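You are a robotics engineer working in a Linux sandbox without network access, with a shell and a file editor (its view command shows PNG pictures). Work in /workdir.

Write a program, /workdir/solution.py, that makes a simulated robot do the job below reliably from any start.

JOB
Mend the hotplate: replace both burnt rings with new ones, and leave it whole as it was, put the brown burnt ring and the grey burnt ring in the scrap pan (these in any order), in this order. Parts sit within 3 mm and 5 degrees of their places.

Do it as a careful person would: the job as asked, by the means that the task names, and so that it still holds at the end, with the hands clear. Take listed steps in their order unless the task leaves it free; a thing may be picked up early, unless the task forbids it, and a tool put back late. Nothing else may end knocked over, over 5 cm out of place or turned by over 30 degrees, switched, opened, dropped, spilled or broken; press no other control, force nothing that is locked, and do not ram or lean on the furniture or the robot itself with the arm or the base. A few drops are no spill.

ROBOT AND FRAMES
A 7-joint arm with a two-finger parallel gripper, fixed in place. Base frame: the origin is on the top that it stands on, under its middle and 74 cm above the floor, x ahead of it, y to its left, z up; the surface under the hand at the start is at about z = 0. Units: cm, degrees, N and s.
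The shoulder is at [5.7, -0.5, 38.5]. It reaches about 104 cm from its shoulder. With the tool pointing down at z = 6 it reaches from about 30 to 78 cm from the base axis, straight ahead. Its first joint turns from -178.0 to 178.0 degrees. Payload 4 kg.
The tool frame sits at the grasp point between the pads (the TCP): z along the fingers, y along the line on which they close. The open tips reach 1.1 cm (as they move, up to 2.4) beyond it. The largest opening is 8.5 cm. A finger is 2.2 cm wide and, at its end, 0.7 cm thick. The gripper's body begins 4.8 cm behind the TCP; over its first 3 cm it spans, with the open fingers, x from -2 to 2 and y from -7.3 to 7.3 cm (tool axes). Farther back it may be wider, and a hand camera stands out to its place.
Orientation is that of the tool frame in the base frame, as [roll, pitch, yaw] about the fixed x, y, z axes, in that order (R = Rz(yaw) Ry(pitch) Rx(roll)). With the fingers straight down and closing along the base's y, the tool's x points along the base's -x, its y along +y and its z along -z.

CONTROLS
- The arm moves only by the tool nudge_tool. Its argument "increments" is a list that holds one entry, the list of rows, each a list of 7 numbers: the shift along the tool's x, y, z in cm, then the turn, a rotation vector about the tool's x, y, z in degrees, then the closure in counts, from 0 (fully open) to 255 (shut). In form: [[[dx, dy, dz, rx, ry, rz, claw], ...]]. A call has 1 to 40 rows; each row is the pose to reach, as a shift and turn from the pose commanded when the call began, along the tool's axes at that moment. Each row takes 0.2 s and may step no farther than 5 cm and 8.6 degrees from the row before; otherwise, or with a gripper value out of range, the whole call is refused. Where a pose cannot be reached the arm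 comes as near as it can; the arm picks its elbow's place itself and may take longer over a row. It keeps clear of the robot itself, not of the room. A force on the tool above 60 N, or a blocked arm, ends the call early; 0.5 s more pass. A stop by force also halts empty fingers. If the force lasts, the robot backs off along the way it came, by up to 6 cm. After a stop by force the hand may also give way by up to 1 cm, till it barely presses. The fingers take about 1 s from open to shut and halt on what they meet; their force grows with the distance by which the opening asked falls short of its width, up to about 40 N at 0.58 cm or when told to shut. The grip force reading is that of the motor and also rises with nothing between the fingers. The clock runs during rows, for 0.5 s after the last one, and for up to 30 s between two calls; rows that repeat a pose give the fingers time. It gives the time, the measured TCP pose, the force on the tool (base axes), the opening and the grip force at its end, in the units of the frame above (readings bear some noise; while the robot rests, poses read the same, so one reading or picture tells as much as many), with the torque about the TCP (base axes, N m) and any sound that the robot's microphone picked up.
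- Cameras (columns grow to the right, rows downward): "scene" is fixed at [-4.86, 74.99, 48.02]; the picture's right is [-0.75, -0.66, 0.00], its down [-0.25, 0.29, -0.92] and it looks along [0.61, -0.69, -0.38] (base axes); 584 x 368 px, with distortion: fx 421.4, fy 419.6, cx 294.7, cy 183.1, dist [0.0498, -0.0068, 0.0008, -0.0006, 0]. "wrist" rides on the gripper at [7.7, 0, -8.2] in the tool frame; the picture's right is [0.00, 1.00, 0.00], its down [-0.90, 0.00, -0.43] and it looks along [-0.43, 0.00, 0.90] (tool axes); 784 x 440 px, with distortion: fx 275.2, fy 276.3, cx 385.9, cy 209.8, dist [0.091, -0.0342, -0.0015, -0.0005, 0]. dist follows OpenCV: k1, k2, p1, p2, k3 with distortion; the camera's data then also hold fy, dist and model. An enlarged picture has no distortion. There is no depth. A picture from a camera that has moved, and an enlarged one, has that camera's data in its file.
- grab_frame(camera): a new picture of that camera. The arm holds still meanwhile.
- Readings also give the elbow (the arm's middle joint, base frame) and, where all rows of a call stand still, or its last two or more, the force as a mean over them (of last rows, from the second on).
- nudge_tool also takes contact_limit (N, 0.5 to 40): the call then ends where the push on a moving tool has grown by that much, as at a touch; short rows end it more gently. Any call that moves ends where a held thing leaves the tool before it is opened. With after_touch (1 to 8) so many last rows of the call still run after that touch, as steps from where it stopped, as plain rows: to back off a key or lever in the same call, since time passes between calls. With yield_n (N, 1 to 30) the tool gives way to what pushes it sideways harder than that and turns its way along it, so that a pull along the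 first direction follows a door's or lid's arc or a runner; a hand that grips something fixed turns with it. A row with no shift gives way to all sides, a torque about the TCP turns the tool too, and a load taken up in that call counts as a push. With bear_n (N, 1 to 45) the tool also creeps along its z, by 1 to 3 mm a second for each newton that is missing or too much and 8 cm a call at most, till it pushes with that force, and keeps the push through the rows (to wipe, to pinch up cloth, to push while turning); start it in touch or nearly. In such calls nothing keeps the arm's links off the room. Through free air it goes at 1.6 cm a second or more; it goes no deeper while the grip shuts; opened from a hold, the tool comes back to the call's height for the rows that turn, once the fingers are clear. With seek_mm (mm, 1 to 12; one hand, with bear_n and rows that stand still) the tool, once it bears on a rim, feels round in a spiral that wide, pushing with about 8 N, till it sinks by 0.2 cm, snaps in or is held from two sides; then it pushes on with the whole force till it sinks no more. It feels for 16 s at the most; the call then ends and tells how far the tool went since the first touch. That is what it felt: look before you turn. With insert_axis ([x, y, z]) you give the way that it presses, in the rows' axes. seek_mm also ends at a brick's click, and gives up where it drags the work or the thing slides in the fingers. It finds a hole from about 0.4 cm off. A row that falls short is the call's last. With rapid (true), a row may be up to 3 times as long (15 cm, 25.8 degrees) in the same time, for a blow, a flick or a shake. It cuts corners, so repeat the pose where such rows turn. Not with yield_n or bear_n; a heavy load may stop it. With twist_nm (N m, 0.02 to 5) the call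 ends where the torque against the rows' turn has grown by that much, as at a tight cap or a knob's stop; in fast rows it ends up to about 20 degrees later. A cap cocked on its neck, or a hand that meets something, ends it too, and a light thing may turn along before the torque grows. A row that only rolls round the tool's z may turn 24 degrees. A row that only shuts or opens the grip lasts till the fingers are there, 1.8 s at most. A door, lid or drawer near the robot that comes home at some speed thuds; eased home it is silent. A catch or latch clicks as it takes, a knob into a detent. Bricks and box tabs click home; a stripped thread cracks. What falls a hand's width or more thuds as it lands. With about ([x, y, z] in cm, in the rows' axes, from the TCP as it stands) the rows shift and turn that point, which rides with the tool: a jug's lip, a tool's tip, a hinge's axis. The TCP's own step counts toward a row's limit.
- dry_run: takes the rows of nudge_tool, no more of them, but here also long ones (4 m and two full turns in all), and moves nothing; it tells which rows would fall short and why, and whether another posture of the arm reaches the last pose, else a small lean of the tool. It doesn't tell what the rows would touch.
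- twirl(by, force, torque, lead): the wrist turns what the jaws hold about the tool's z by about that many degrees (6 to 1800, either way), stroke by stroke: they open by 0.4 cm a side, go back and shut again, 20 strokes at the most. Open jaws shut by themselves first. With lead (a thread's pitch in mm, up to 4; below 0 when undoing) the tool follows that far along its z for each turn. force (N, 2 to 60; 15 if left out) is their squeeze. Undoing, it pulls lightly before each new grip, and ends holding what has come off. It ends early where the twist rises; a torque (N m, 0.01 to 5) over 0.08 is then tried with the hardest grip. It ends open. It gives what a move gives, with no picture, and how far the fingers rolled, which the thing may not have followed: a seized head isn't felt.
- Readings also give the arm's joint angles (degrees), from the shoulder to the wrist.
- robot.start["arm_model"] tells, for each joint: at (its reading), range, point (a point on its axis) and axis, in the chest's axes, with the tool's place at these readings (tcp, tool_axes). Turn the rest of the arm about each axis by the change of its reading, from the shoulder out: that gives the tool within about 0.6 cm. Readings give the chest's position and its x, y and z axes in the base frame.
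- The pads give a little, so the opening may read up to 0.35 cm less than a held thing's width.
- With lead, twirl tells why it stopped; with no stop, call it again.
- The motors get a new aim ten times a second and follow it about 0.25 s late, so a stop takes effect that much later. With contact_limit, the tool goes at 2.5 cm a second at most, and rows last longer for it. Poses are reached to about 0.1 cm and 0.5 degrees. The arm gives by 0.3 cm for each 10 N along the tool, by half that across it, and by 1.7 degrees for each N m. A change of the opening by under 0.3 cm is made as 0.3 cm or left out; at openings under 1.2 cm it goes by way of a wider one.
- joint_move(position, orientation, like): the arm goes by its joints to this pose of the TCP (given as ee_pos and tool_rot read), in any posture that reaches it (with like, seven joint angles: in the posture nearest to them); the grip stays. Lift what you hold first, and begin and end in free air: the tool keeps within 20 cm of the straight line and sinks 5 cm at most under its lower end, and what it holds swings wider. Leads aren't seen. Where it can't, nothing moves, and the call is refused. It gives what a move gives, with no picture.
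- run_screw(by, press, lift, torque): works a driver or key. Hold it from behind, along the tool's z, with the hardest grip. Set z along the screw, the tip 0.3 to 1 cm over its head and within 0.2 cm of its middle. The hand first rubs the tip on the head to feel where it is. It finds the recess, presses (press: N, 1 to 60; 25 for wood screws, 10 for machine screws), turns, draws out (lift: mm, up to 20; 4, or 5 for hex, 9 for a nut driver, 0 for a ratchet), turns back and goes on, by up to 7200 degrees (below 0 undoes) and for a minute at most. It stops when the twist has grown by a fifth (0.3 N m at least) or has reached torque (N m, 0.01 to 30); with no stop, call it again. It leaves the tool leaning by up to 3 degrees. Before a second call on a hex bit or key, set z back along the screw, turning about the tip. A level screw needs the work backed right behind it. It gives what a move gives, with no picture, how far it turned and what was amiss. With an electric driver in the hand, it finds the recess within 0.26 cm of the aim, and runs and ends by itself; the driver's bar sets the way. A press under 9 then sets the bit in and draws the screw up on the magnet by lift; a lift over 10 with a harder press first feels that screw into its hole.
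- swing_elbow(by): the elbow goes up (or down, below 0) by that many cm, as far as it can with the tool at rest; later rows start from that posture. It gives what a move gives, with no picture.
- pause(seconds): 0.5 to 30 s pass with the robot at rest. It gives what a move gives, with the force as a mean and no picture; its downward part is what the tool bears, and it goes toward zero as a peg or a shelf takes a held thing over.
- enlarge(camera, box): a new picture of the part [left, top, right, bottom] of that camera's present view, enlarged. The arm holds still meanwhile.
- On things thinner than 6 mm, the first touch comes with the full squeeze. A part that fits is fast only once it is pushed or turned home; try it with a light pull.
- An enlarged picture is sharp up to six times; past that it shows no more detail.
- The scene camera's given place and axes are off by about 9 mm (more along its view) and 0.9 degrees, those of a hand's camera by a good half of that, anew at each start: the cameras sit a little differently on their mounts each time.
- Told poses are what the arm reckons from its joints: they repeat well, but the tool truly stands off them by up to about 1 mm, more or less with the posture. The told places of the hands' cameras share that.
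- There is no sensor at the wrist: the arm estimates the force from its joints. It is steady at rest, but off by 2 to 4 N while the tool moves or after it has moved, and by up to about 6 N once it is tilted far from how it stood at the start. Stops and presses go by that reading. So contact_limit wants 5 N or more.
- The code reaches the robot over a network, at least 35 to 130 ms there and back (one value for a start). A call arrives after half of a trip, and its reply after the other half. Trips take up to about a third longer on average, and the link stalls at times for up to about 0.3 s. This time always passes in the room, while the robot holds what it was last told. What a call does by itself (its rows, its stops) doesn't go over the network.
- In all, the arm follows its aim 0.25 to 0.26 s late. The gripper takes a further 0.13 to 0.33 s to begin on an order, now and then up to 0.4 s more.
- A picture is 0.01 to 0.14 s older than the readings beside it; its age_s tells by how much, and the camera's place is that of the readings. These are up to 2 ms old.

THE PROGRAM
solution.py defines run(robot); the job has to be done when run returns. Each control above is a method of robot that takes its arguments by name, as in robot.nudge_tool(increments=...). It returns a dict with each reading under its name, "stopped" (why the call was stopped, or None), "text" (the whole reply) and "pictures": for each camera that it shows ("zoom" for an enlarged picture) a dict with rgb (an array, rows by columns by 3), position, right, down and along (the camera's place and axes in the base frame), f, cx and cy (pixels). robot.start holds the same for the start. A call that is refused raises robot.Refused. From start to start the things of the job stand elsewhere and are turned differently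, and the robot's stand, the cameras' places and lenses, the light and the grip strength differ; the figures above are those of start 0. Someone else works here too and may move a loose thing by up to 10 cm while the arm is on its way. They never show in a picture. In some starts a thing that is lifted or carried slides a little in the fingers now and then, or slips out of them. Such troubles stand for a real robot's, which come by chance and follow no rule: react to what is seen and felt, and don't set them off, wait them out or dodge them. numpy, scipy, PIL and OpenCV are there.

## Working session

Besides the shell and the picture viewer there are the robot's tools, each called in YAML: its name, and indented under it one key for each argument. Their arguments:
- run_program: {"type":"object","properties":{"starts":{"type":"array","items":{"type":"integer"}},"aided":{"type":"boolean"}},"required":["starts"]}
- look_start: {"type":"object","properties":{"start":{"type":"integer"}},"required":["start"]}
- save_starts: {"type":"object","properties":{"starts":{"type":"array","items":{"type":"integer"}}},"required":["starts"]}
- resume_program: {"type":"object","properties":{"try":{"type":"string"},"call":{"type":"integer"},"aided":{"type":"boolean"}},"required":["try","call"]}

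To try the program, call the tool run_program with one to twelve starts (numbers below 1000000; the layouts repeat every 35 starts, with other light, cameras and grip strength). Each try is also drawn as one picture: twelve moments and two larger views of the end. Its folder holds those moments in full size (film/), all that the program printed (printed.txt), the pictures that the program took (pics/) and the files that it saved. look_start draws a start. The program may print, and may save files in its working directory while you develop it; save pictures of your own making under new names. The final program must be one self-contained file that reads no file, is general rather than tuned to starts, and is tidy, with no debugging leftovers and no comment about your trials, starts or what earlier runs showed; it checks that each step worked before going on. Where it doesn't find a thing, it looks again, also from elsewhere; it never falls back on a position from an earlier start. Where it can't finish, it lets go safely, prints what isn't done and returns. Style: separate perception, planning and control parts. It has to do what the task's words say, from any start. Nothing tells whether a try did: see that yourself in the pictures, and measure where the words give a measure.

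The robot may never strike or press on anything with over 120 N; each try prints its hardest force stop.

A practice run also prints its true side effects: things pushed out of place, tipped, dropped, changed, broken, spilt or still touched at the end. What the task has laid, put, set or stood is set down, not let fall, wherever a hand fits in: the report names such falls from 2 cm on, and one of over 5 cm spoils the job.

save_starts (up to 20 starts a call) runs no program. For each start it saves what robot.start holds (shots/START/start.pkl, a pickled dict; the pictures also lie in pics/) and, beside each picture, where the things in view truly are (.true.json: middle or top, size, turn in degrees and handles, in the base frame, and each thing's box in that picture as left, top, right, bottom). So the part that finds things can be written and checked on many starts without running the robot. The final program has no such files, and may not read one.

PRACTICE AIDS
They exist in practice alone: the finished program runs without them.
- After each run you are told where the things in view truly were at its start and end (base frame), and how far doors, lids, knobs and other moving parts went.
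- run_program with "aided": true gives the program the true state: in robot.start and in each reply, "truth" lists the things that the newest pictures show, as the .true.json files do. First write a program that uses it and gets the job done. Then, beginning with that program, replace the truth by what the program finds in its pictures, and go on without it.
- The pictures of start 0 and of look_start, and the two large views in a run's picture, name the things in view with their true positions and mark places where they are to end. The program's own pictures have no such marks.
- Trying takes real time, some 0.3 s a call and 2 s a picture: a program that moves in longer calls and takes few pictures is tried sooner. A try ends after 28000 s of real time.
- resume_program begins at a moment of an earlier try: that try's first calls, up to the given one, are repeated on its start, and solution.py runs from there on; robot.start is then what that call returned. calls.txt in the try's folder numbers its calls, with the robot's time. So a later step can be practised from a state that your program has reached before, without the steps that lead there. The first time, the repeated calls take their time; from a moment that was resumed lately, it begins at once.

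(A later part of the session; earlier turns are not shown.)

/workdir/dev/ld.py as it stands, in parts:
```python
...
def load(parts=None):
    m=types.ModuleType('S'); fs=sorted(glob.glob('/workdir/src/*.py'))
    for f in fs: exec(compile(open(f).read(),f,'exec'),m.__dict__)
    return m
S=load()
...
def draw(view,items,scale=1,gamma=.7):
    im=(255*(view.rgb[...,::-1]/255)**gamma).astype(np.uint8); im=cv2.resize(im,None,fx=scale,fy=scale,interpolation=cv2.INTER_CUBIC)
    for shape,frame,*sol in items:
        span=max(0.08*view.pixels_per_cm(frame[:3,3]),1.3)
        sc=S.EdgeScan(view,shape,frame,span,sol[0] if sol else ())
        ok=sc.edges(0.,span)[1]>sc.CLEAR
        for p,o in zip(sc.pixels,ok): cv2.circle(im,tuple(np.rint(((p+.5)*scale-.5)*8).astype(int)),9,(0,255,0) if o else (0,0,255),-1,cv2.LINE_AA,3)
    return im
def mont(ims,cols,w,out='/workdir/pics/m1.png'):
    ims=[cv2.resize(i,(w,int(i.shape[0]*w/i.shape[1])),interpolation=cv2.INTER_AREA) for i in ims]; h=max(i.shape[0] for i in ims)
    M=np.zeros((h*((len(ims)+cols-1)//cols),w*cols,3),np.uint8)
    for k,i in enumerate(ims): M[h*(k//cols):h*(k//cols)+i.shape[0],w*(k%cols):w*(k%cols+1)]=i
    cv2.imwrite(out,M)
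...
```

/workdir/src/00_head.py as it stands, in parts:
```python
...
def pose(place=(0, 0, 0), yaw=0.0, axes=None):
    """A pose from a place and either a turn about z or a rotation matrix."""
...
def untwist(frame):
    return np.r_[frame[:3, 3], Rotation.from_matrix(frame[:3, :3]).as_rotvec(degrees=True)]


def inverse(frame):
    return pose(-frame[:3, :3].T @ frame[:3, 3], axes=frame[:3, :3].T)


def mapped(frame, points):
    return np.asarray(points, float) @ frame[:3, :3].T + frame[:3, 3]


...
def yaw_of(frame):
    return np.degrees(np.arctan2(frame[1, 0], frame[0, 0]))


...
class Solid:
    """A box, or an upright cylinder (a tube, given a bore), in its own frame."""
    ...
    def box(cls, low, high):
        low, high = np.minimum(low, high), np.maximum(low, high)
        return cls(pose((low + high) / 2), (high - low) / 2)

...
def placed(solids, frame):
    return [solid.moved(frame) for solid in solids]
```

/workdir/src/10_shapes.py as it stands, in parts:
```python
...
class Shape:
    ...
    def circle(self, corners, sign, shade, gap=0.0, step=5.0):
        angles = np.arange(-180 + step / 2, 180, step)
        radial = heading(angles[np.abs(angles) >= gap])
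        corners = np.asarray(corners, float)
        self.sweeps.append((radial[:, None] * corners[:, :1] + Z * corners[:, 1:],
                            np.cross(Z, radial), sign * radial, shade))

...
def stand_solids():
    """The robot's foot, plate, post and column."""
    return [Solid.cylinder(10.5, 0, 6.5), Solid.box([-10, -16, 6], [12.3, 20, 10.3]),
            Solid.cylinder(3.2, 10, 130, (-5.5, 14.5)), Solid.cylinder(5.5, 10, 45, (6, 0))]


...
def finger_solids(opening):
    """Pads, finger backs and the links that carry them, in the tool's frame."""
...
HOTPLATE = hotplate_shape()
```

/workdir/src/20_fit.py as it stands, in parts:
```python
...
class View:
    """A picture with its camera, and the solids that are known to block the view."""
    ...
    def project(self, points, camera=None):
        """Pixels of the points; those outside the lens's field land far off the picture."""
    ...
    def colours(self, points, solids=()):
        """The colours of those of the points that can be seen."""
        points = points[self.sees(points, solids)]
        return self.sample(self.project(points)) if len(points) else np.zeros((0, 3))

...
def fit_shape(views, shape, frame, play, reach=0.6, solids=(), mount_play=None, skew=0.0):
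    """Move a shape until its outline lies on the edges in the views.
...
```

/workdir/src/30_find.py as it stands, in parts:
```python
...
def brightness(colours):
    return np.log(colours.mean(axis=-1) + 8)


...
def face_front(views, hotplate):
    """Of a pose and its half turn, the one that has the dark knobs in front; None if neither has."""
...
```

```bash
cd /workdir && cat src/60_scout.py src/70_job.py dev/tail.py dev/ld.py dev/t10.py dev/fake.py
```

```text
# ----------------------------------------------------------------------------
# Control: looking for things
# ----------------------------------------------------------------------------

class Scout:
    """Takes the camera to where it can see, and keeps the layout up to date."""

    def __init__(self, arm, cameras, layout):
        self.arm, self.cameras, self.layout = arm, cameras, layout
        self.bench_views = []

    def visits(self, target, distance, count):
        """Bring the camera to see a place, from up to so many sides."""
        arm = self.arm
        options = viewpoints(target, distance, arm.reach, self.layout.solids(arm.held), arm.tool)
        return itertools.islice((tool for tool in options if arm.travel(tool)), count)

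    def find_hotplate(self):
        self.arm.go(at_height(self.arm.tool, max(TALLEST + 10, self.arm.tool[2, 3])))
        for bearing in (0, 45, -45, 90, -90):
            place = 40 * heading(bearing) + (TALLEST + 10) * Z
            if self.arm.jump(hand_pose(place, bearing, 20)):
                guesses = hotplate_guesses(self.cameras.wide(), 50 * heading(bearing), 60)
                if any(self.measure_hotplate(guess) for guess in guesses):
                    return
        raise Failure("the hotplate was not found")

    def measure_hotplate(self, guess):
        """Fit the hotplate and the camera's mount to views from afar and from near by."""
        def fitted(frame, play, reach):
            return fit_shape(views, HOTPLATE, frame, [play, play, 0, 0, 0, 2 * play], reach,
                             mount_play=MOUNT_PLAY)

        ends = [mapped(guess, [0, y, TRAY_Z]) for y in BURNER_OFFSETS]
        views = [self.cameras.close(ends, 17) for _ in self.visits(np.mean(ends, axis=0), 32, 2)]
        fit = fitted(guess, 2.0, 2.5) if views else None
        if fit is None or fit.support < 0.55:
            return False
        self.layout.hotplate = face_front(views, fit.pose)
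        if self.layout.hotplate is None:
            return False
        for end in ends:
            views += [self.cameras.close([end], 13) for _ in self.visits(end + 3 * Z, 13, 2)]
        for view in views:
            view.mount = views[0].mount
        self.layout.hotplate = fitted(self.layout.hotplate, 0.5, 0.5).pose
        self.cameras.mount = views[0].mount
        return True

    def find_loose_things(self):
        """Look over the bench until the pan and two new rings are found; returns the rings."""
        layout, rings = self.layout, []
        places = [(6, -30), (6, 30), (14, 0), (6, -50), (6, 45), (-5, -35)]
        for turn, (x, y) in enumerate(2 * places):
            target = mapped(layout.hotplate, [x, y, 0])
            for _ in self.visits(target, 32 if turn < len(places) else 20, 1 + turn // len(places)):
                view, solids = self.cameras.wide(), layout.solids()
                self.bench_views.append(view)
                if layout.pan is None:
                    layout.pan = find_pan(view, target, 40, solids)
                for frame in find_round(view, NEW_RING, target, 40, 0.0, solids):
                    if all(apart(frame, ring.pose) > RING_RADIUS for ring in rings):
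                        rings.append(layout.add(NEW_RING, frame))
            if turn > 0 and len(rings) >= 2 and layout.pan is not None:
                return rings
        raise Failure("the scrap pan was not found" if len(rings) >= 2
                      else "two new rings were not found")

    def is_bench(self, frame):
        """The share of the surface round a place that was seen to be bare bench."""
        return 1.0

    def see(self, part):
        """Whether a part shows, from here, about where it is thought to be; refines its pose."""
        view = self.cameras.close([part.middle], part.kind.radius + 2.5)
        solids = self.layout.solids(without=part)
        fit = fit_resting([view], part.kind, part.pose, solids)
        if not is_sound(part.kind, fit):
            return False
        part.pose = fit.pose
        return True

    def see_pan(self):
        layout = self.layout
        view = self.cameras.wide()
        found = find_pan(view, layout.pan[:3, 3], 30, layout.solids(self.arm.held, pan=False))
        if found is not None:
            layout.pan = found
        return found is not None

    def locate(self, part):
        """Look at a part, from other sides if need be, and search for it if it has gone."""
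        if not part.astray and self.see(part):
            return
        last, part.astray = part.pose, True
        for distance in (16, 30):
            for _ in self.visits(at_height(last, self.layout.level_at(last))[:3, 3], distance, 3):
                view = self.cameras.wide()
                for frame in self.candidates(view, part, last, distance):
                    part.pose = frame
                    if self.see(part):
                        part.astray = False
                        return
        raise Failure(f"the {part.kind.name} was not found again")

    def candidates(self, view, part, last, half):
        layout, solids = self.layout, self.layout.solids()
        if part.kind is GRATE:
            return [last]
        found = []
        for level in {0.0, TRAY_Z, float(last[2, 3])}:
            found += [pose(frame[:3, 3], yaw_of(frame if part.kind is NEW_RING else last))
                      for frame in find_round(view, part.kind, last[:3, 3], half, level, solids)
                      if level not in (0.0, TRAY_Z) or abs(layout.level_at(frame) - level) < 1]
        found = [frame for frame in found if all(
            np.linalg.norm(frame[:3, 3] - other.pose[:3, 3]) > 1 for other in layout.others(part))]
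        return sorted(found, key=lambda frame: apart(frame, last))

    def see_grip(self):
        """Measure how the held part sits in the fingers."""
        arm, part = self.arm, self.arm.held
        view = self.cameras.close([part.middle], part.kind.radius + 1.5)
        skew = hand_yaw(inverse(arm.grip))
        fit = fit_part([view], part.kind, part.pose, [0.4, 0.1, 0.3, 0, 5, 5], 0.8, skew=skew)
        if is_sound(part.kind, fit):
            part.pose, arm.grip = fit.pose, inverse(arm.tool) @ fit.pose


# ----------------------------------------------------------------------------
# Control: moving parts
# ----------------------------------------------------------------------------

MOST_TRIES = 6


class Handler:
    """Takes parts from where they are to where they should be."""

    def __init__(self, arm, scout, layout):
        self.arm, self.scout, self.layout = arm, scout, layout

    def plan(self, part, goals):
        """The handiest transfer that the arm can carry out, or None."""
        arm, kind = self.arm, part.kind
        options = transfers(part, goals, self.layout.solids(without=part), arm.reach, arm.tool)
        for transfer in itertools.islice(options, 30):
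            pick, place = (frame @ inverse(transfer.grip) for frame in (part.pose, transfer.goal))
            laden = hand_body(kind.width).holding(kind, transfer.grip)
            there = next(arm.ways(arm.tool, stand_off(pick), hand_body(transfer.opening), None), None)
            across = next(arm.ways(stand_off(pick), stand_off(place), laden, part), None)
            if there and across and arm.can_follow(
                    there + [[pick, stand_off(pick)][i:i + 1] for i in (0, 1)] + across + [[place]]):
                return transfer
        return None

    def pick(self, part, transfer):
        """Look at a part from just above it and take it."""
        arm, planned = self.arm, part.pose
        if not arm.travel(stand_off(planned @ inverse(transfer.grip))):
            raise Mishap(f"no way leads to the {part.kind.name}")
        arm.set_fingers(transfer.opening)
        self.scout.locate(part)
        change = untwist(inverse(planned) @ part.pose)
        tool = part.pose @ inverse(transfer.grip)
        if (np.linalg.norm(change[:3]) > 0.5 or np.linalg.norm(change[3:]) > 6
                or not arm.is_at(stand_off(tool), 2.0, 10.0)):
            return False
        arm.go(hover_over(tool))
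        if arm.go(tool, 1, contact_limit=BUMP_FORCE):
            arm.set_fingers(0.0)
            if abs(arm.width - part.kind.width) < 0.4:
                arm.held, arm.grip = part, squared(inverse(arm.tool) @ part.pose)
                self.withdraw(tool)
                return True
            arm.set_fingers(transfer.opening)
        self.withdraw(arm.tool)
        raise Mishap(f"the fingers did not get hold of the {part.kind.name}")

    def withdraw(self, tool):
        arm = self.arm
        arm.follow([sweep(arm.tool, hover_over(tool), arm.reach),
                    sweep(hover_over(tool), stand_off(tool), arm.reach)], 3)

    def put(self, goal):
        """Carry the held part to its goal, feel it down and let go."""
        arm, part = self.arm, self.arm.held
        if not arm.travel(stand_off(goal @ inverse(arm.grip))):
            raise Failure(f"no way leads to the place for the {part.kind.name}")
        for dx, dy in ((0, 0), (0, 0), (0.15, 0), (-0.15, 0), (0, 0.15), (0, -0.15)):
            self.scout.see_grip()
            tool = goal @ pose([dx, dy, 0]) @ inverse(arm.grip)
            arm.follow([sweep(arm.tool, hover_over(tool), arm.reach),
                        sweep(hover_over(tool), shifted(tool, 1.6 * Z), arm.reach)], 3)
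            arm.go(shifted(tool, -0.25 * Z), 1, contact_limit=TOUCH_FORCE)
            if part.pose[2, 3] - goal[2, 3] < 0.3:
                arm.held, part.pose = None, goal
                arm.set_fingers(part.kind.width + RELEASE_GAP)
                self.withdraw(arm.tool)
                return
            self.withdraw(tool)
        raise Failure(f"the {part.kind.name} does not go down into its place")

    def move(self, part, goals, spare=None):
        """Move a part to one of its goals, and see that it got there."""
        for _ in range(MOST_TRIES):
            try:
                if part.astray:
                    self.arm.set_fingers(part.kind.opening)
                    self.scout.locate(part)
                transfer = self.plan(part, goals())
                if transfer is None and spare is not None:
                    self.move(part, spare)
                    continue
                if transfer is None:
                    raise Failure(f"the {part.kind.name} cannot be reached")
                if self.pick(part, transfer):
                    self.put(transfer.goal)
                    self.scout.locate(part)
                    miss = untwist(inverse(transfer.goal) @ part.pose)
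                    if np.linalg.norm(miss[:3]) < 0.35 and np.linalg.norm(miss[3:]) < 4.5:
                        return
            except Mishap as mishap:
                print(f"{mishap}; trying again")
        raise Failure(f"the {part.kind.name} could not be put in its place")


# ----------------------------------------------------------------------------
# The job
# ----------------------------------------------------------------------------

def run(robot):
    layout = Layout()
    arm = Arm(robot, layout)
    scout = Scout(arm, Cameras(robot, arm), layout)
    handler = Handler(arm, scout, layout)
    try:
        scout.find_hotplate()
        stacks = [[layout.add(kind, layout.seat(burner, z))
                   for kind, z in ((BURNT_RING, SEAT_Z), (CAP, CAP_SEAT_Z), (GRATE, TRAY_Z))]
                  for burner in (0, 1)]
        rings = scout.find_loose_things()
        for burner, (burnt, cap, grate) in enumerate(stacks):
            ring = min(rings, key=lambda ring: apart(ring.pose, burnt.pose))
            rings.remove(ring)
            handler.move(grate, lambda: stack_places(layout, burner))
            handler.move(cap, lambda: tray_places(layout, burner))
            handler.move(burnt, lambda: bench_places(layout, burnt, arm.reach, scout.is_bench))
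            handler.move(ring, lambda: [(0, layout.seat(burner, SEAT_Z))],
                         lambda: bench_places(layout, ring, arm.reach, scout.is_bench))
            handler.move(cap, lambda: [(0, layout.seat(burner, CAP_SEAT_Z))])
            handler.move(grate, lambda: [(0, layout.seat(burner, TRAY_Z))])
        for burnt, _, _ in stacks:
            for _ in scout.visits(layout.pan[:3, 3], 20, 3):
                if scout.see_pan():
                    break
            handler.move(burnt, lambda: pan_places(layout, burnt, arm.reach),
                         lambda: bench_places(layout, burnt, arm.reach, scout.is_bench))
        arm.go(shifted(arm.tool, 10 * Z - 5 * arm.tool[:3, 2]))
    except Failure as failure:
        print(f"Not done: {failure}")


# ---- development wrapper -------------------------------------------------
import pickle as _pk, time as _tm, traceback as _tb
_run = run
class _Spy:
    def __init__(s, robot, log):
        s._r, s.start, s.Refused, s.log, s.n, s.truth, s.rec = robot, robot.start, robot.Refused, log, 0, robot.start.get('truth') or [], []
        s.rec.append(('start', {}, s.pack(robot.start)))
    def pack(s, r):
        r = dict(r)
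        if r.get('pictures'):
            r['pictures'] = {k: dict(v, rgb=None) for k, v in r['pictures'].items()}
        return r
    def __getattr__(s, name):
        def call(**kw):
            s.n += 1
            try: r = getattr(s._r, name)(**kw)
            except s.Refused as e:
                s.rec.append((name, kw, str(e))); s.log(f'  #{s.n} {name} REFUSED {str(e)[:300]}'); raise
            s.rec.append((name, kw, s.pack(r)))
            if r.get('pictures') and r.get('truth') is not None: s.truth = r['truth']
            if name == 'dry_run':
                if 'would fall short' in r['text']: s.log(f"  #{s.n} dry short: {r['text'][:260]!r}")
            elif 'ee_pos' in r and name not in ('grab_frame', 'enlarge'):
                extra = {k: v for k, v in r.items() if 'joints allow' not in k and k not in ('mean force', 'stopped', 'text', 'clock', 'ee_pos', 'tool_rot', 'ft_force', 'moment', 'width', 'finger_force', 'joint angles', 'elbow', 'chest position', 'chest axes', 'pictures', 'truth')}
                J = lambda v, f='%.2f': ' '.join(f % x for x in v)
                s.log(f"  #{s.n} {name[0]}{len(kw.get('increments', [[]])[0])} t{r['clock']:.0f} {J(r['ee_pos'])} | {J(r['tool_rot'], '%.1f')} F {J(r['ft_force'], '%.0f')} w{r['width']} q {J(r['joint angles'], '%.0f')} {'STOP ' + r['stopped'].replace('the force on the tool changed by as much as was asked', 'touch')[11:(30 if 'as much as' in r['stopped'] else 200)] if r['stopped'] else ''} {extra or ''}")
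            return r
        return call
def _fmt(f): return '(%.2f %.2f %.2f y%.1f t%.1f)' % (*f[:3, 3], yaw_of(f), tilt_of(f))
def run(robot):
    out = open('log.txt', 'w')
    def log(t):
        if t: out.write(t + '\n'); out.flush()
    spy = _Spy(robot, log); G = globals(); saved = []
    NAMES = {'new ring': 'new flame ring', 'burnt ring': 'burnt ring', 'cap': 'burner cap', 'grate': 'pan grate'}
    def truth(part):
        c = [t for t in spy.truth if t['name'] == NAMES[part.kind.name]]
        if not c: return 'no truth'
        t = min(c, key=lambda t: np.linalg.norm(t['centre'] - part.middle))
        e = part.middle - t['centre']
        return 'err(%.2f %.2f %.2f y%.1f) true%s t%s' % (*e, wrap(yaw_of(part.pose) + 90 - t['yaw'], 90 if part.kind is GRATE else 360), t['centre'], t['tilt'])
    def hook(owner, name, after, before=None):
        f = owner[name] if isinstance(owner, dict) else getattr(owner, name)
        def g(*a, **k):
            if before: log(before(*a, **k))
            t = _tm.process_time(); r = f(*a, **k)
            if after: log(after(r, *a, **k) + ' [%.1fs]' % (_tm.process_time() - t))
            return r
        saved.append((owner, name, f))
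        owner.__setitem__(name, g) if isinstance(owner, dict) else setattr(owner, name, g)
    last = {}; cases = []
    def case(tag, s, p):
        lay = s.layout
        cases.append(dict(tag=tag, n=spy.n + 1, kind=p.kind.name, pose=p.pose, tool=s.arm.tool, width=s.arm.width, mount=s.cameras.mount, hotplate=lay.hotplate, pan=lay.pan, others=[(o.kind.name, o.pose) for o in lay.others(p)]))
        return ''
    def keep(r, *a, **k): last['fit'] = r; return '     fit %s s%.2f v%.2f' % (_fmt(r.pose), r.support, r.seen)
    hook(G, 'fit_part', keep)
    hook(Scout, 'see', lambda r, s, p, *a, **k: f' SEE#{spy.n} {p.kind.name} {r} {_fmt(p.pose)} {truth(p)}', lambda s, p, *a, **k: case('see', s, p))
    hook(Scout, 'see_grip', lambda r, s: f' GRIP#{spy.n} {s.arm.held.kind.name} change {untwist(last["grip"] @ inverse(s.arm.grip)).round(2) * -1} {truth(s.arm.held)}', lambda s: last.update(grip=s.arm.grip) or case('grip', s, s.arm.held))
    hook(Scout, 'measure_hotplate', lambda r, s, g: f'HOTPLATE {r} guess {_fmt(g)} -> {r and _fmt(s.layout.hotplate)} mount {untwist(s.cameras.mount).round(2)}')
    hook(Scout, 'find_loose_things', lambda r, s: f'LOOSE pan {_fmt(s.layout.pan)} rings {[_fmt(p.pose) for p in r]}')
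    hook(Scout, 'see_pan', lambda r, s, *a, **k: f' PAN#{spy.n} {r} {_fmt(s.layout.pan)} {[t for t in spy.truth if t["name"] == "scrap"]}')
    hook(Handler, 'move', None, lambda s, p, *a, **k: f'MOVE {p.kind.name} from {_fmt(p.pose)}')
    def planned(r, s, p, *a, **k):
        if r is None: return ' PLAN none'
        a, b = (f @ inverse(r.grip) for f in (p.pose, r.goal))
        return ' PLAN yaw %.0f lean %.0f roll %.0f->%.0f open %.1f goal %s' % (hand_yaw(a), hand_lean(a), s.arm.reach.roll(a), s.arm.reach.roll(b), r.opening, _fmt(r.goal))
    hook(Handler, 'plan', planned)
    import builtins
    G['print'] = lambda *a: (log('PRINT ' + ' '.join(map(str, a))), builtins.print(*a))
    try: _run(spy)
    except Exception:
        log(_tb.format_exc()); builtins.print('CRASH', _tb.format_exc()[-400:])
    finally:
        for owner, name, f in saved: owner.__setitem__(name, f) if isinstance(owner, dict) else setattr(owner, name, f)
        log('END cpu %.0f' % _tm.process_time())
        if not getattr(robot, 'offline', 0): _pk.dump(spy.rec, open('rec.pkl', 'wb')); _pk.dump(cases, open('cases.pkl', 'wb'))
import glob,pickle,types,sys
def load(parts=None):
    m=types.ModuleType('S'); fs=sorted(glob.glob('/workdir/src/*.py'))
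    for f in fs: exec(compile(open(f).read(),f,'exec'),m.__dict__)
    return m
S=load()
import numpy as np, cv2
def draw(view,items,scale=1,gamma=.7):
    im=(255*(view.rgb[...,::-1]/255)**gamma).astype(np.uint8); im=cv2.resize(im,None,fx=scale,fy=scale,interpolation=cv2.INTER_CUBIC)
    for shape,frame,*sol in items:
        span=max(0.08*view.pixels_per_cm(frame[:3,3]),1.3)
        sc=S.EdgeScan(view,shape,frame,span,sol[0] if sol else ())
        ok=sc.edges(0.,span)[1]>sc.CLEAR
        for p,o in zip(sc.pixels,ok): cv2.circle(im,tuple(np.rint(((p+.5)*scale-.5)*8).astype(int)),9,(0,255,0) if o else (0,0,255),-1,cv2.LINE_AA,3)
    return im
def mont(ims,cols,w,out='/workdir/pics/m1.png'):
    ims=[cv2.resize(i,(w,int(i.shape[0]*w/i.shape[1])),interpolation=cv2.INTER_AREA) for i in ims]; h=max(i.shape[0] for i in ims)
    M=np.zeros((h*((len(ims)+cols-1)//cols),w*cols,3),np.uint8)
    for k,i in enumerate(ims): M[h*(k//cols):h*(k//cols)+i.shape[0],w*(k%cols):w*(k%cols+1)]=i
    cv2.imwrite(out,M)
def oldview(path,w=8.5):
    d=pickle.load(open(path,'rb')); T=S.pose(d['p'][0],axes=d['p'][1])
    return S.View(d['pic'],blockers=S.placed(S.finger_solids(w),T))
_rec={}
def rec(run):
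    if run not in _rec:
        _rec.clear(); _rec[run]=pickle.load(open(glob.glob(f'/workdir/runs/{run}*/rec.pkl')[0] if '/' not in run else run+'/rec.pkl','rb'))
    return _rec[run]
def folder(run): return glob.glob(f'/workdir/runs/{run}*')[0]
def pic(run,n):
    R=rec(run); r=R[n][2]; p=dict(list(r['pictures'].values())[0])
    k=sum(1 for x in R[1:n] if isinstance(x[2],dict) and x[2].get('pictures'))
    fs=sorted(glob.glob(folder(run)+'/pics/*.png'),key=lambda f:int(f.split('/')[-1].split('_')[0]))[2:]
    p['rgb']=cv2.imread(fs[k])[...,::-1]; return p,r
def view(run,n,mount=None):
    p,r=pic(run,n); T=S.pose(r['ee_pos'],axes=S.Rotation.from_euler('xyz',r['tool_rot'],degrees=True).as_matrix())
    v=S.View(p,mount,S.placed(S.finger_solids(r['width']),T)+S.stand_solids()); v.truth=r.get('truth'); v.tool=T; return v
np.set_printoptions(suppress=True,linewidth=170)
from ld import *
import json
M=S.twist([-0.5,0.22,0.56,-0.34,-0.14,-0.36])
def V(n):
    f=f'../runs/009_start11/pics/{n:03d}_zoom'; p=json.load(open(f+'.json')); p['rgb']=cv2.imread(f+'.png')[...,::-1]; return S.View(p,M)
a,b,c,d=V(85),V(95),V(79),V(71)
mont([draw(a,[(S.PLAIN_RING,S.pose([50.04,12.1,9.9],90))]),draw(b,[(S.PLAIN_RING,S.pose([70.09,6.75,8.35],75.4))]),draw(c,[]),draw(d,[])],2,784)
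"""Planner test: perfect arm, perception replaced by the truth."""
import sys,json,pickle,os,time,numpy as np
os.chdir('/tmp'); G={}
exec(compile(open('/workdir/solution.py').read(),'solution.py','exec'),G); globals().update({k:v for k,v in G.items() if not k.startswith('__')})
class Fake:
    offline=1
    class Refused(Exception): pass
    def __init__(s,n):
        s.start=pickle.load(open(f'/workdir/shots/{n}/start.pkl','rb')); s.r={k:v for k,v in s.start.items() if k not in('pictures','arm_model')}
        s.T=pose(s.r['ee_pos'],axes=Rotation.from_euler('xyz',s.r['tool_rot'],degrees=True).as_matrix()); s.w=8.5; s.t=0; s.want=0
        s.th={}
        for c in('scene','wrist'):
            for t in json.load(open(f'/workdir/shots/{n}/pics/000_{c}.true.json'))['things']: s.th[(t['name'],tuple(t.get('centre',t.get('top'))))]=t
    def rep(s): return dict(s.r,ee_pos=s.T[:3,3].round(2).tolist(),tool_rot=Rotation.from_matrix(s.T[:3,:3]).as_euler('xyz',degrees=True).round(1).tolist(),width=s.w,clock=round(s.t,1),text='')
    def nudge_tool(s,increments,**k):
        R=np.array(increments[0]); assert len(R)<=40
        d=np.diff(np.vstack([np.zeros(6),R[:,:6]]),axis=0)
        assert np.linalg.norm(d[:,:3],axis=1).max()<=5 and np.linalg.norm(d[:,3:],axis=1).max()<=8.6,np.linalg.norm(d[:,3:],axis=1).max()
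        s.T=s.T@twist(R[-1,:6]); s.w=8.5*(1-R[-1,6]/255) if R[-1,6]<255 else s.want; s.t+=.5+.2*len(R); return s.rep()
    def dry_run(s,increments): assert len(increments[0])<=40; return {'text':'ok'}
    def joint_move(s,position,orientation,like): s.T=pose(position,axes=Rotation.from_euler('xyz',orientation,degrees=True).as_matrix()); return s.rep()
def go(n):
    f=Fake(n); L=lambda name:[t for t in f.th.values() if t['name']==name]
    def hot(s):
        s.arm.jump(hand_pose([40,0,46],0,20))
        g=L('pan grate'); s.layout.hotplate=pose([*np.mean([t['centre'][:2] for t in g],axis=0),0],g[0]['yaw']-90)
    def loose(s):
        p=L('scrap'); s.layout.pan=pose([*p[0]['top'][:2],0],p[0]['yaw']) if p else s.layout.hotplate@pose([10,-35,0],90)
        return [s.layout.add(NEW_RING,pose([*t['centre'][:2],0],t['yaw']-90)) for t in L('new flame ring')]
    def see(s,p,*a,**k): f.want=p.kind.width; return True
    Scout.find_hotplate=hot; Scout.find_loose_things=loose; Scout.see=see; Scout.see_grip=lambda s:None; Scout.see_pan=lambda s,*a,**k:True
    t=time.process_time(); run(f); T=open('log.txt').read().splitlines()
    print(n,'cpu %.0f robot %.0f'%(time.process_time()-t,f.t),' '.join('%s/%s'%(l.split()[4],l.split()[6]) if 'none' not in l else 'NONE' for l in T if 'PLAN' in l),flush=True)
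for n in map(int,sys.argv[1:]): go(n)
```

```bash
cd /workdir && ls runs && ls runs/010_start2 runs/010_start2/pics runs/010_start11 runs/010_start11/pics | head -120; cat runs/010_start2/log.txt | cut -c1-200; grep -v '#[0-9]* [nj]' runs/010_start11/log.txt | cut -c1-220
```

```text
002_start1
004_start0
005_start0
006_start0
007_start0
007_start13
007_start18
008_start4
009_start11
010_start11
010_start2
runs/010_start11:
calls.txt
film
film.png
log.txt
pics
printed.txt
solution.py

runs/010_start11/pics:
000_scene.json
000_scene.png
000_wrist.json
000_wrist.png
004_wrist.json
004_wrist.png
007_zoom.json
007_zoom.png
011_zoom.json
011_zoom.png
014_zoom.json
014_zoom.png
018_zoom.json
018_zoom.png
021_zoom.json
021_zoom.png
025_zoom.json
025_zoom.png
028_wrist.json
028_wrist.png
033_wrist.json
033_wrist.png
037_wrist.json
037_wrist.png
041_wrist.json
041_wrist.png
047_zoom.json
047_zoom.png
056_zoom.json
056_zoom.png
062_zoom.json
062_zoom.png
068_zoom.json
068_zoom.png
077_zoom.json
077_zoom.png
083_zoom.json
083_zoom.png
089_zoom.json
089_zoom.png
097_zoom.json
097_zoom.png
103_zoom.json
103_zoom.png
109_zoom.json
109_zoom.png
119_zoom.json
119_zoom.png
125_zoom.json
125_zoom.png
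131_zoom.json
131_zoom.png
139_zoom.json
139_zoom.png
145_zoom.json
145_zoom.png
150_zoom.json
150_zoom.png
153_wrist.json
153_wrist.png
157_wrist.json
157_wrist.png
160_wrist.json
160_wrist.png
163_wrist.json
163_wrist.png
167_wrist.json
167_wrist.png
170_wrist.json
170_wrist.png

runs/010_start2:
calls.txt
film
film.png
log.txt
pics
printed.txt
solution.py

runs/010_start2/pics:
000_scene.json
000_scene.png
000_wrist.json
000_wrist.png
004_wrist.json
004_wrist.png
007_zoom.json
007_zoom.png
011_zoom.json
011_zoom.png
014_wrist.json
014_wrist.png
017_wrist.json
017_wrist.png
020_zoom.json
020_zoom.png
024_zoom.json
024_zoom.png
028_wrist.json
028_wrist.png
  #1 n8 t2 41.57 16.05 46.03 | 180.0 0.0 180.0 F -0 -1 -1 w8.52 q -11 16 -47 84 11 86 144  
  #2 j0 t10 40.02 0.01 45.99 | -180.0 -19.9 -0.1 F -0 1 -1 w8.52 q -8 -10 -6 109 -2 61 2  
  #5 n9 t13 38.09 -9.29 39.37 | -179.9 -15.1 -30.3 F 1 0 0 w8.52 q -17 -5 -4 116 5 55 -20  
  #8 n14 t17 38.08 -10.78 39.45 | 179.9 -15.2 30.0 F 0 1 -1 w8.52 q -18 -1 12 112 -15 62 67  
HOTPLATE False guess (39.33 -10.00 0.00 y45.0 t0.0) -> False mount [0. 0. 0. 0. 0. 0.] [0.4s]
  #10 j0 t22 28.22 28.29 45.98 | 179.7 -19.9 45.1 F -0 -1 -1 w8.52 q 38 -7 -14 106 1 61 -8  
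  #12 j0 t28 28.24 -28.31 46.03 | -179.9 -20.1 -44.8 F -0 0 -2 w8.52 q -62 -7 -6 107 -5 61 13  
  #15 n11 t33 38.73 -9.70 39.32 | 179.9 -15.0 -15.1 F -2 1 1 w8.52 q -16 -4 1 115 -0 54 2  
  #18 n14 t36 39.01 -11.04 39.38 | 180.0 -15.2 45.2 F -2 2 -3 w8.52 q -20 3 12 108 -17 67 84  
HOTPLATE False guess (40.02 -10.02 0.00 y45.0 t0.0) -> False mount [0. 0. 0. 0. 0. 0.] [0.5s]
  #20 joint_move REFUSED it found no way there; nothing moved
  #21 j0 t42 -0.04 -39.97 46.02 | -180.0 -20.0 -90.2 F 1 -1 -2 w8.52 q -104 -1 -2 101 -5 60 13  
PRINT Not done: the hotplate was not found
END cpu 3
HOTPLATE True guess (40.67 11.33 0.00 y90.0 t0.0) -> (40.06 12.10 0.00 y90.0 t0.0) mount [-0.51  0.22  0.56 -0.34 -0.11 -0.38] [1.2s]
     fit (53.47 50.88 0.00 y0.0 t0.0) s0.49 v1.00 [0.0s]
     fit (31.85 31.39 0.00 y-67.7 t0.0) s0.95 v1.00 [0.1s]
     fit (10.47 26.23 0.00 y168.3 t0.0) s1.00 v1.00 [0.1s]
     fit (17.09 40.17 0.00 y0.0 t0.0) s0.27 v1.00 [0.0s]
     fit (32.06 31.43 0.00 y-71.4 t0.0) s1.00 v0.60 [0.1s]
     fit (10.73 26.18 0.00 y168.6 t0.0) s1.00 v0.44 [0.1s]
     fit (61.48 46.28 0.00 y-174.3 t0.0) s0.57 v1.00 [0.1s]
     fit (122.38 -0.53 0.00 y0.0 t0.0) s0.38 v1.00 [0.0s]
     fit (82.28 19.16 0.00 y0.0 t0.0) s0.41 v1.00 [0.0s]
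     fit (81.60 26.05 0.00 y0.0 t0.0) s0.40 v1.00 [0.1s]
LOOSE pan (76.29 21.70 0.00 y10.4 t0.0) rings ['(31.85 31.39 0.00 y-67.7 t0.0)', '(10.47 26.23 0.00 y168.3 t0.0)'] [4.3s]
MOVE grate from (50.06 12.11 8.50 y90.0 t0.0)
 PLAN yaw 45 lean 0 roll 10->43 open 5.5 goal (30.06 12.10 9.40 y135.0 t0.0) [0.1s]
     fit (50.04 12.12 8.52 y90.1 t0.0) s0.88 v0.90 [0.1s]
     fit (50.04 12.12 8.50 y90.1 t0.0) s0.88 v0.91 [0.1s]
 SEE#38 grate True (50.04 12.12 8.50 y90.1 t0.0) err(0.04 0.12 -0.05 y0.1) true[50.0, 12.0, 11.3] t0 [0.2s]
     fit (30.03 12.29 17.91 y135.2 t0.4) s0.72 v0.58 [0.1s]
 GRIP#45 grate change [ 0.17 -0.04  0.   -0.    0.08 -0.1 ] err(-0.06 0.17 -0.04 y0.2) true[30.1, 12.1, 20.7] t0 [0.1s]
     fit (30.17 12.09 9.44 y135.0 t0.3) s0.71 v0.86 [0.1s]
     fit (30.17 12.06 9.40 y134.9 t0.0) s0.72 v0.86 [0.1s]
 SEE#50 grate True (30.17 12.06 9.40 y134.9 t0.0) err(0.07 0.16 -0.05 y-0.1) true[30.1, 11.9, 12.2] t0 [0.2s]
MOVE cap from (50.06 12.11 10.90 y90.0 t0.0)
 PLAN yaw 75 lean 0 roll 40->50 open 7.4 goal (53.86 17.11 8.50 y105.0 t0.0) [0.1s]
     fit (50.03 12.10 10.92 y90.0 t0.9) s0.90 v1.00 [0.1s]
     fit (50.03 12.10 10.90 y90.0 t0.0) s0.90 v1.00 [0.0s]
 SEE#55 cap True (50.03 12.10 10.90 y90.0 t0.0) err(0.03 0.10 -0.05 y0.0) true[50.0, 12.0, 11.7] t0 [0.1s]
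     fit (53.81 17.12 17.04 y105.3 t1.0) s0.90 v0.81 [0.0s]
 GRIP#62 cap change [ 0.09 -0.02 -0.07  0.   -0.96  0.  ] err(0.01 0.13 0.09 y0.3) true[53.8, 17.0, 17.7] t0 [0.1s]
     fit (53.89 17.08 8.59 y105.0 t0.7) s0.72 v1.00 [0.1s]
     fit (53.91 17.06 8.50 y105.0 t0.0) s0.71 v1.00 [0.1s]
 SEE#67 cap True (53.91 17.06 8.50 y105.0 t0.0) err(0.01 0.16 -0.05 y1.0) true[53.9, 16.9, 9.3] t0 [0.1s]
MOVE burnt ring from (50.06 12.11 9.90 y90.0 t0.0)
 PLAN yaw 90 lean 0 roll 55->49 open 7.0 goal (70.06 6.61 0.00 y75.0 t0.0) [0.1s]
     fit (50.03 12.15 9.99 y90.0 t0.1) s0.98 v1.00 [0.1s]
     fit (50.03 12.11 9.90 y90.0 t0.0) s0.97 v1.00 [0.0s]
 SEE#72 burnt ring True (50.03 12.11 9.90 y90.0 t0.0) err(0.03 0.11 0.00 y0.0) true[50.0, 12.0, 10.7] t0 [0.1s]
     fit (69.98 6.65 8.45 y74.7 t0.0) s0.84 v0.85 [0.0s]
 GRIP#79 burnt ring change [ 0.03 -0.02 -0.04  0.   -0.03  0.  ] err(0.08 0.15 0.05 y-0.3) true[69.9, 6.5, 9.2] t0 [0.1s]
     fit (70.22 6.64 0.05 y75.0 t0.3) s0.97 v1.00 [0.1s]
     fit (70.21 6.62 0.00 y75.0 t0.0) s0.97 v1.00 [0.1s]
 SEE#84 burnt ring True (70.21 6.62 0.00 y75.0 t0.0) err(0.01 0.12 0.00 y0.0) true[70.2, 6.5, 0.8] t0 [0.2s]
MOVE new ring from (31.85 31.39 0.00 y-67.7 t0.0)
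 PLAN yaw 127 lean 0 roll 57->-110 open 7.0 goal (50.06 12.11 9.90 y90.0 t0.0) [0.4s]
     fit (32.17 31.24 -0.29 y-68.6 t4.4) s0.97 v1.00 [0.2s]
     fit (32.00 31.36 0.00 y-68.8 t0.0) s0.99 v1.00 [0.1s]
     fit (50.09 12.17 18.47 y88.8 t0.2) s0.96 v0.91 [0.1s]
     fit (50.10 12.24 9.74 y88.5 t4.6) s1.00 v1.00 [0.1s]
 PLAN yaw 58 lean -0 roll 23->23 open 7.0 goal (50.06 12.11 9.90 y90.0 t0.0) [0.1s]
     fit (50.12 12.21 9.90 y88.3 t4.4) s0.99 v1.00 [0.1s]
     fit (50.02 12.16 9.74 y89.4 t0.0) s0.97 v1.00 [0.1s]
     fit (50.29 12.67 18.64 y91.1 t0.5) s0.98 v0.83 [0.1s]
     fit (50.03 12.00 9.82 y88.5 t3.5) s0.98 v1.00 [0.2s]
     fit (50.03 12.07 9.90 y90.0 t0.0) s1.00 v1.00 [0.2s]
MOVE cap from (53.91 17.06 8.50 y105.0 t0.0)
 PLAN yaw 60 lean 0 roll 20->10 open 6.6 goal (50.06 12.11 10.90 y90.0 t0.0) [0.1s]
     fit (53.80 17.09 8.68 y105.1 t7.1) s0.68 v1.00 [0.0s]
 SEE#124 cap False (53.91 17.06 8.50 y105.0 t0.0) err(0.01 0.16 -0.05 y1.0) true[53.9, 16.9, 9.3] t0 [0.1s]
     fit (69.75 7.32 0.00 y0.0 t0.0) s0.38 v0.67 [0.0s]
     fit (65.05 21.82 0.00 y0.0 t0.0) s0.00 v1.00 [0.0s]
     fit (64.48 19.63 0.00 y0.0 t0.0) s0.00 v0.86 [0.0s]
     fit (69.88 22.94 0.00 y0.0 t0.0) s0.31 v0.75 [0.0s]
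     fit (66.29 10.91 8.50 y0.0 t0.0) s0.28 v1.00 [0.0s]
     fit (53.47 17.46 8.50 y0.0 t0.0) s0.15 v1.00 [0.0s]
     fit (46.44 7.36 8.50 y0.0 t0.0) s0.17 v0.82 [0.0s]
     fit (67.63 20.24 8.50 y0.0 t0.0) s0.10 v1.00 [0.0s]
     fit (45.21 17.45 8.50 y0.0 t0.0) s0.30 v0.85 [0.0s]
     fit (47.50 17.49 8.50 y0.0 t0.0) s0.19 v0.97 [0.0s]
     fit (62.12 21.05 8.50 y0.0 t0.0) s0.24 v1.00 [0.0s]
     fit (70.30 6.81 0.00 y0.0 t0.0) s0.78 v0.56 [0.0s]
     fit (63.54 22.57 0.00 y0.0 t0.0) s0.00 v0.76 [0.0s]
     fit (69.40 22.98 0.00 y0.0 t0.0) s0.43 v0.42 [0.0s]
     fit (54.00 17.09 8.50 y0.0 t0.0) s0.35 v1.00 [0.0s]
     fit (55.19 7.39 8.50 y0.0 t0.0) s0.17 v1.00 [0.0s]
     fit (47.37 17.38 8.50 y0.0 t0.0) s0.18 v0.94 [0.0s]
     fit (66.61 10.50 8.50 y0.0 t0.0) s0.39 v0.53 [0.0s]
     fit (62.53 20.84 8.50 y0.0 t0.0) s0.25 v1.00 [0.0s]
     fit (62.56 14.31 8.50 y0.0 t0.0) s0.11 v1.00 [0.0s]
     fit (70.26 6.76 0.00 y0.0 t0.0) s0.86 v0.79 [0.0s]
     fit (65.44 21.96 0.00 y0.0 t0.0) s0.02 v0.78 [0.0s]
     fit (69.89 23.14 0.00 y0.0 t0.0) s0.27 v0.72 [0.0s]
     fit (53.57 17.39 8.50 y0.0 t0.0) s0.24 v1.00 [0.0s]
     fit (65.65 10.73 8.50 y0.0 t0.0) s0.32 v0.65 [0.0s]
     fit (46.46 7.37 8.50 y0.0 t0.0) s0.21 v0.65 [0.0s]
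     fit (66.68 21.05 8.50 y0.0 t0.0) s0.10 v1.00 [0.0s]
     fit (55.12 7.35 8.50 y0.0 t0.0) s0.26 v0.86 [0.0s]
     fit (46.21 17.39 8.50 y0.0 t0.0) s0.11 v1.00 [0.0s]
     fit (67.45 27.21 8.50 y0.0 t0.0) s0.08 v1.00 [0.1s]
     fit (70.27 6.81 0.00 y0.0 t0.0) s0.69 v1.00 [0.0s]
     fit (70.66 23.24 0.00 y0.0 t0.0) s0.22 v0.64 [0.0s]
     fit (66.55 9.84 8.50 y0.0 t0.0) s0.39 v1.00 [0.0s]
     fit (33.58 8.72 8.50 y0.0 t0.0) s0.00 v0.00 [0.0s]
     fit (29.60 17.43 8.50 y0.0 t0.0) s0.37 v0.26 [0.0s]
     fit (70.36 6.84 0.00 y0.0 t0.0) s0.61 v1.00 [0.0s]
     fit (80.56 19.70 0.00 y0.0 t0.0) s0.02 v0.81 [0.0s]
     fit (67.34 9.94 8.50 y0.0 t0.0) s0.35 v1.00 [0.0s]
     fit (29.70 17.42 8.50 y0.0 t0.0) s0.67 v0.25 [0.1s]
     fit (53.67 17.89 8.50 y0.0 t0.0) s0.24 v1.00 [0.0s]
     fit (70.28 6.86 0.00 y0.0 t0.0) s0.58 v1.00 [0.0s]
     fit (70.74 23.20 0.00 y0.0 t0.0) s0.22 v0.69 [0.0s]
     fit (67.56 9.40 8.50 y0.0 t0.0) s0.42 v1.00 [0.0s]
     fit (29.14 17.53 8.50 y0.0 t0.0) s0.60 v0.28 [0.0s]
     fit (32.91 8.56 8.50 y0.0 t0.0) s0.00 v0.00 [0.0s]
     fit (54.01 17.31 8.50 y0.0 t0.0) s0.35 v1.00 [0.0s]
PRINT Not done: the cap was not found again
END cpu 16
```

```bash
cd /workdir/dev && cat > m.py <<'E'
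import sys,cv2,glob,numpy as np
from ld import mont
run=sys.argv[1]; cols=int(sys.argv[2]); w=int(sys.argv[3])
ims=[]
for n in sys.argv[4:]:
    f=glob.glob(f'/workdir/runs/{run}/pics/{int(n):03d}_*.png')[-1]
    im=cv2.imread(f); im=(255*(im/255.)**.75).astype(np.uint8); cv2.putText(im,n,(5,25),0,.8,(0,255,255),2); ims.append(im)
mont(ims,cols,w)
E
python3 m.py 010_start2 2 700 4 7 11 20; cat ../runs/010_start11/pics/150_zoom.json; cat ../runs/010_start11/calls.txt | head -20
```

```text
{"position": [57.74, 23.78, 27.32], "right": [0.8674, -0.4977, -0.0032], "down": [-0.4491, -0.7853, 0.4263], "along": [-0.2146, -0.3683, -0.9046], "f": 835.6, "cx": 369.3, "cy": 297.8, "age_s": 0.038}1 1.6 s nudge_tool
2 9.2 s joint_move
3 9.3 s grab_frame
4 9.9 s dry_run
5 12.3 s nudge_tool
6 12.4 s enlarge
7 12.5 s dry_run
8 15.9 s nudge_tool
9 16.0 s enlarge
10 16.4 s dry_run
11 18.8 s nudge_tool
12 18.9 s enlarge
13 19.0 s dry_run
14 22.4 s nudge_tool
15 22.5 s enlarge
16 22.6 s dry_run
17 26.0 s nudge_tool
18 26.1 s enlarge
19 26.2 s dry_run
20 29.6 s nudge_tool
```

View /workdir/pics/m1.png

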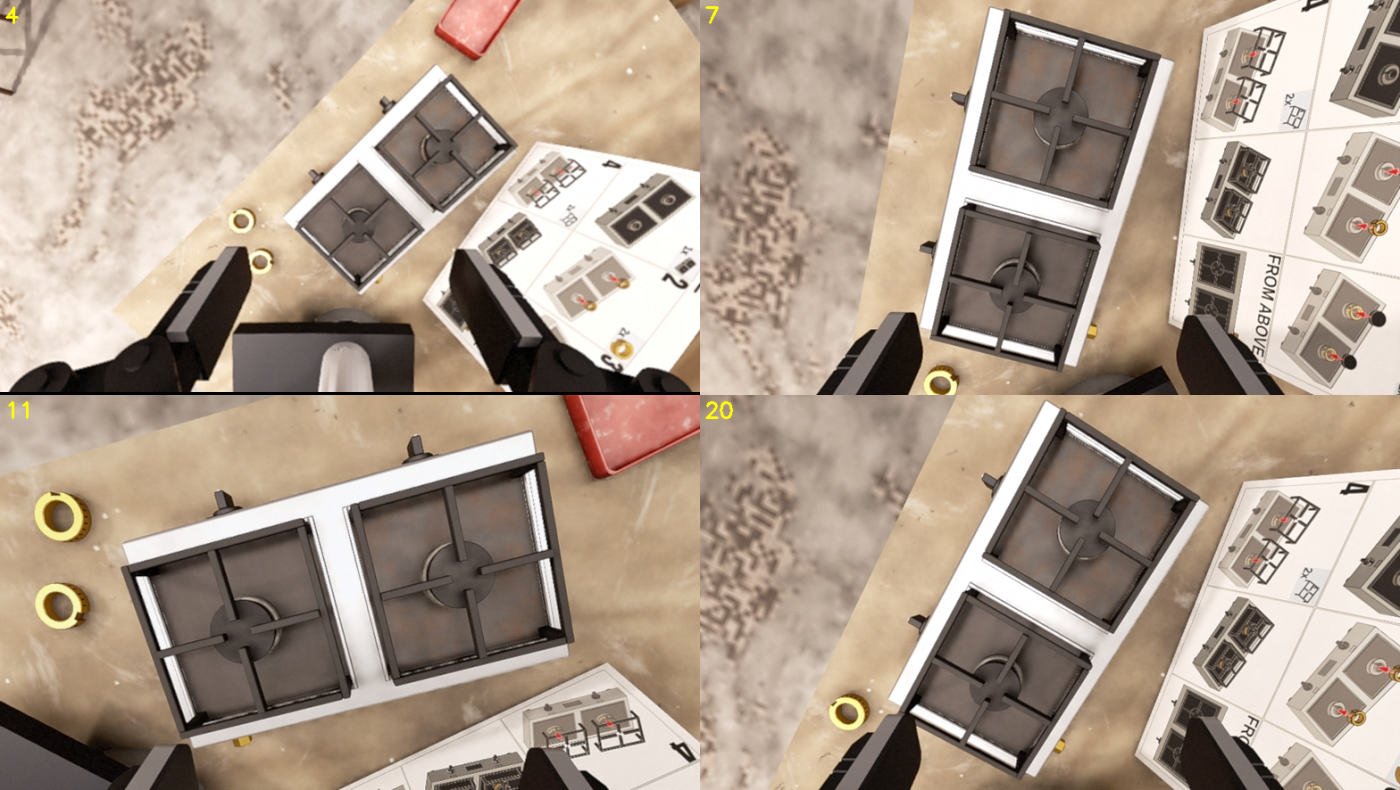

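```bash
cd /workdir/dev && cat >> ld.py <<'E'
import json
def V(run,n,mount=None,w=None):
    f=glob.glob(f'/workdir/runs/{run}*/pics/{n:03d}_*.png')[-1][:-4]; p=json.load(open(f+'.json')); p['rgb']=cv2.imread(f+'.png')[...,::-1]
    v=S.View(p,mount)
    if w is not None:
        l=json.load(open(glob.glob(f'/workdir/runs/{run}*/pics/000_wrist.json')[0]))
        ax=np.array([[0,1,0],[-0.903,0,-0.43],[-0.43,0,0.903]]).T
        T=v.told@S.inverse(S.pose([7.7,0,-8.2],axes=ax)); v.blockers=S.placed(S.finger_solids(w),T)+S.stand_solids(); v.tool=T
    return v
E
cat > t12.py <<'E'
from ld import *
views=[V('010_start2',n,w=8.5) for n in (7,11)]
g=S.pose([39.33,-10,0],45)
fit=S.fit_shape(views,S.HOTPLATE,g,[2,2,0,0,0,4],2.5,mount_play=S.MOUNT_PLAY)
print(fit.pose[:3,3],S.yaw_of(fit.pose),fit.support,fit.seen,S.untwist(views[0].mount))
print(S.face_front(views,fit.pose))
ims=[draw(v,[(S.HOTPLATE,fit.pose)]) for v in views]
knobs=np.array([[11+x,y,6.0] for x in (1.2,1.6,2.0) for y in (-10,10)])
for v,im in zip(views,ims):
  for fr in (fit.pose,fit.pose@S.pose(yaw=180)):
    sol=S.placed(S.HOTPLATE.solids+[S.Solid.box(S.BODY_LOW,S.BODY_HIGH)],fr)
    for y in (-4,0,4):
        P=S.mapped(fr,knobs+y*S.Y); print(y,S.brightness(v.colours(P,sol)).round(2))
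        for p in v.project(P): cv2.circle(im,tuple(np.rint(p).astype(int)),2,(255,0,0),-1)
mont(ims,2,784)
E
python3 t12.py
```

```text
[40.81945256 -9.57529827  0.        ] 44.67144518959532 0.5427069645203679 0.8282608695652174 [ 0.45917839 -0.81179565 -0.48574565 -0.45017174 -0.71146702 -0.34030892]
[[ 0.71114994 -0.70304037  0.         40.81945256]
 [ 0.70304037  0.71114994  0.         -9.57529827]
 [ 0.          0.          1.          0.        ]
 [ 0.          0.          0.          1.        ]]
-4 [5.04 5.18 5.03 5.23 5.07 5.26]
0 [4.14 4.03 4.4  4.28 4.4  4.29]
4 [5.11 5.04 5.15 5.07 5.17 5.13]
-4 [4.76 4.88 4.7  4.71 4.87 4.71]
0 [4.84 4.76 4.77 4.66 4.82 4.65]
4 [4.79 4.87 4.78 4.74 4.81 4.8 ]
-4 [4.91 4.88 4.92 4.97 4.9  5.05]
0 [4.25 4.26 3.98 3.98 4.39 4.25]
4 [4.92 4.91 4.95 4.89 4.99 4.9 ]
-4 [4.89 4.57 5.   4.59 5.02 4.63]
0 [4.73 4.53 4.8  4.53 4.81 4.52]
4 [4.74 4.7  4.72 4.72 4.75 4.74]
```

View /workdir/pics/m1.png

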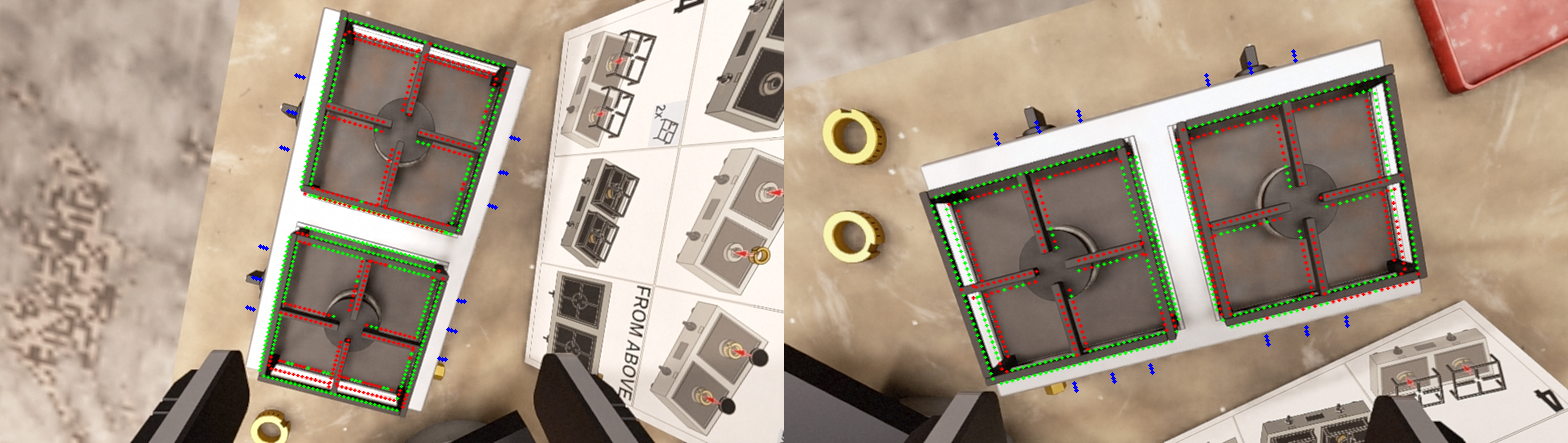

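```bash
cd /workdir/dev && python3 m.py 010_start11 3 520 68 83 150 125 145 157
```

```text
(no output)
```

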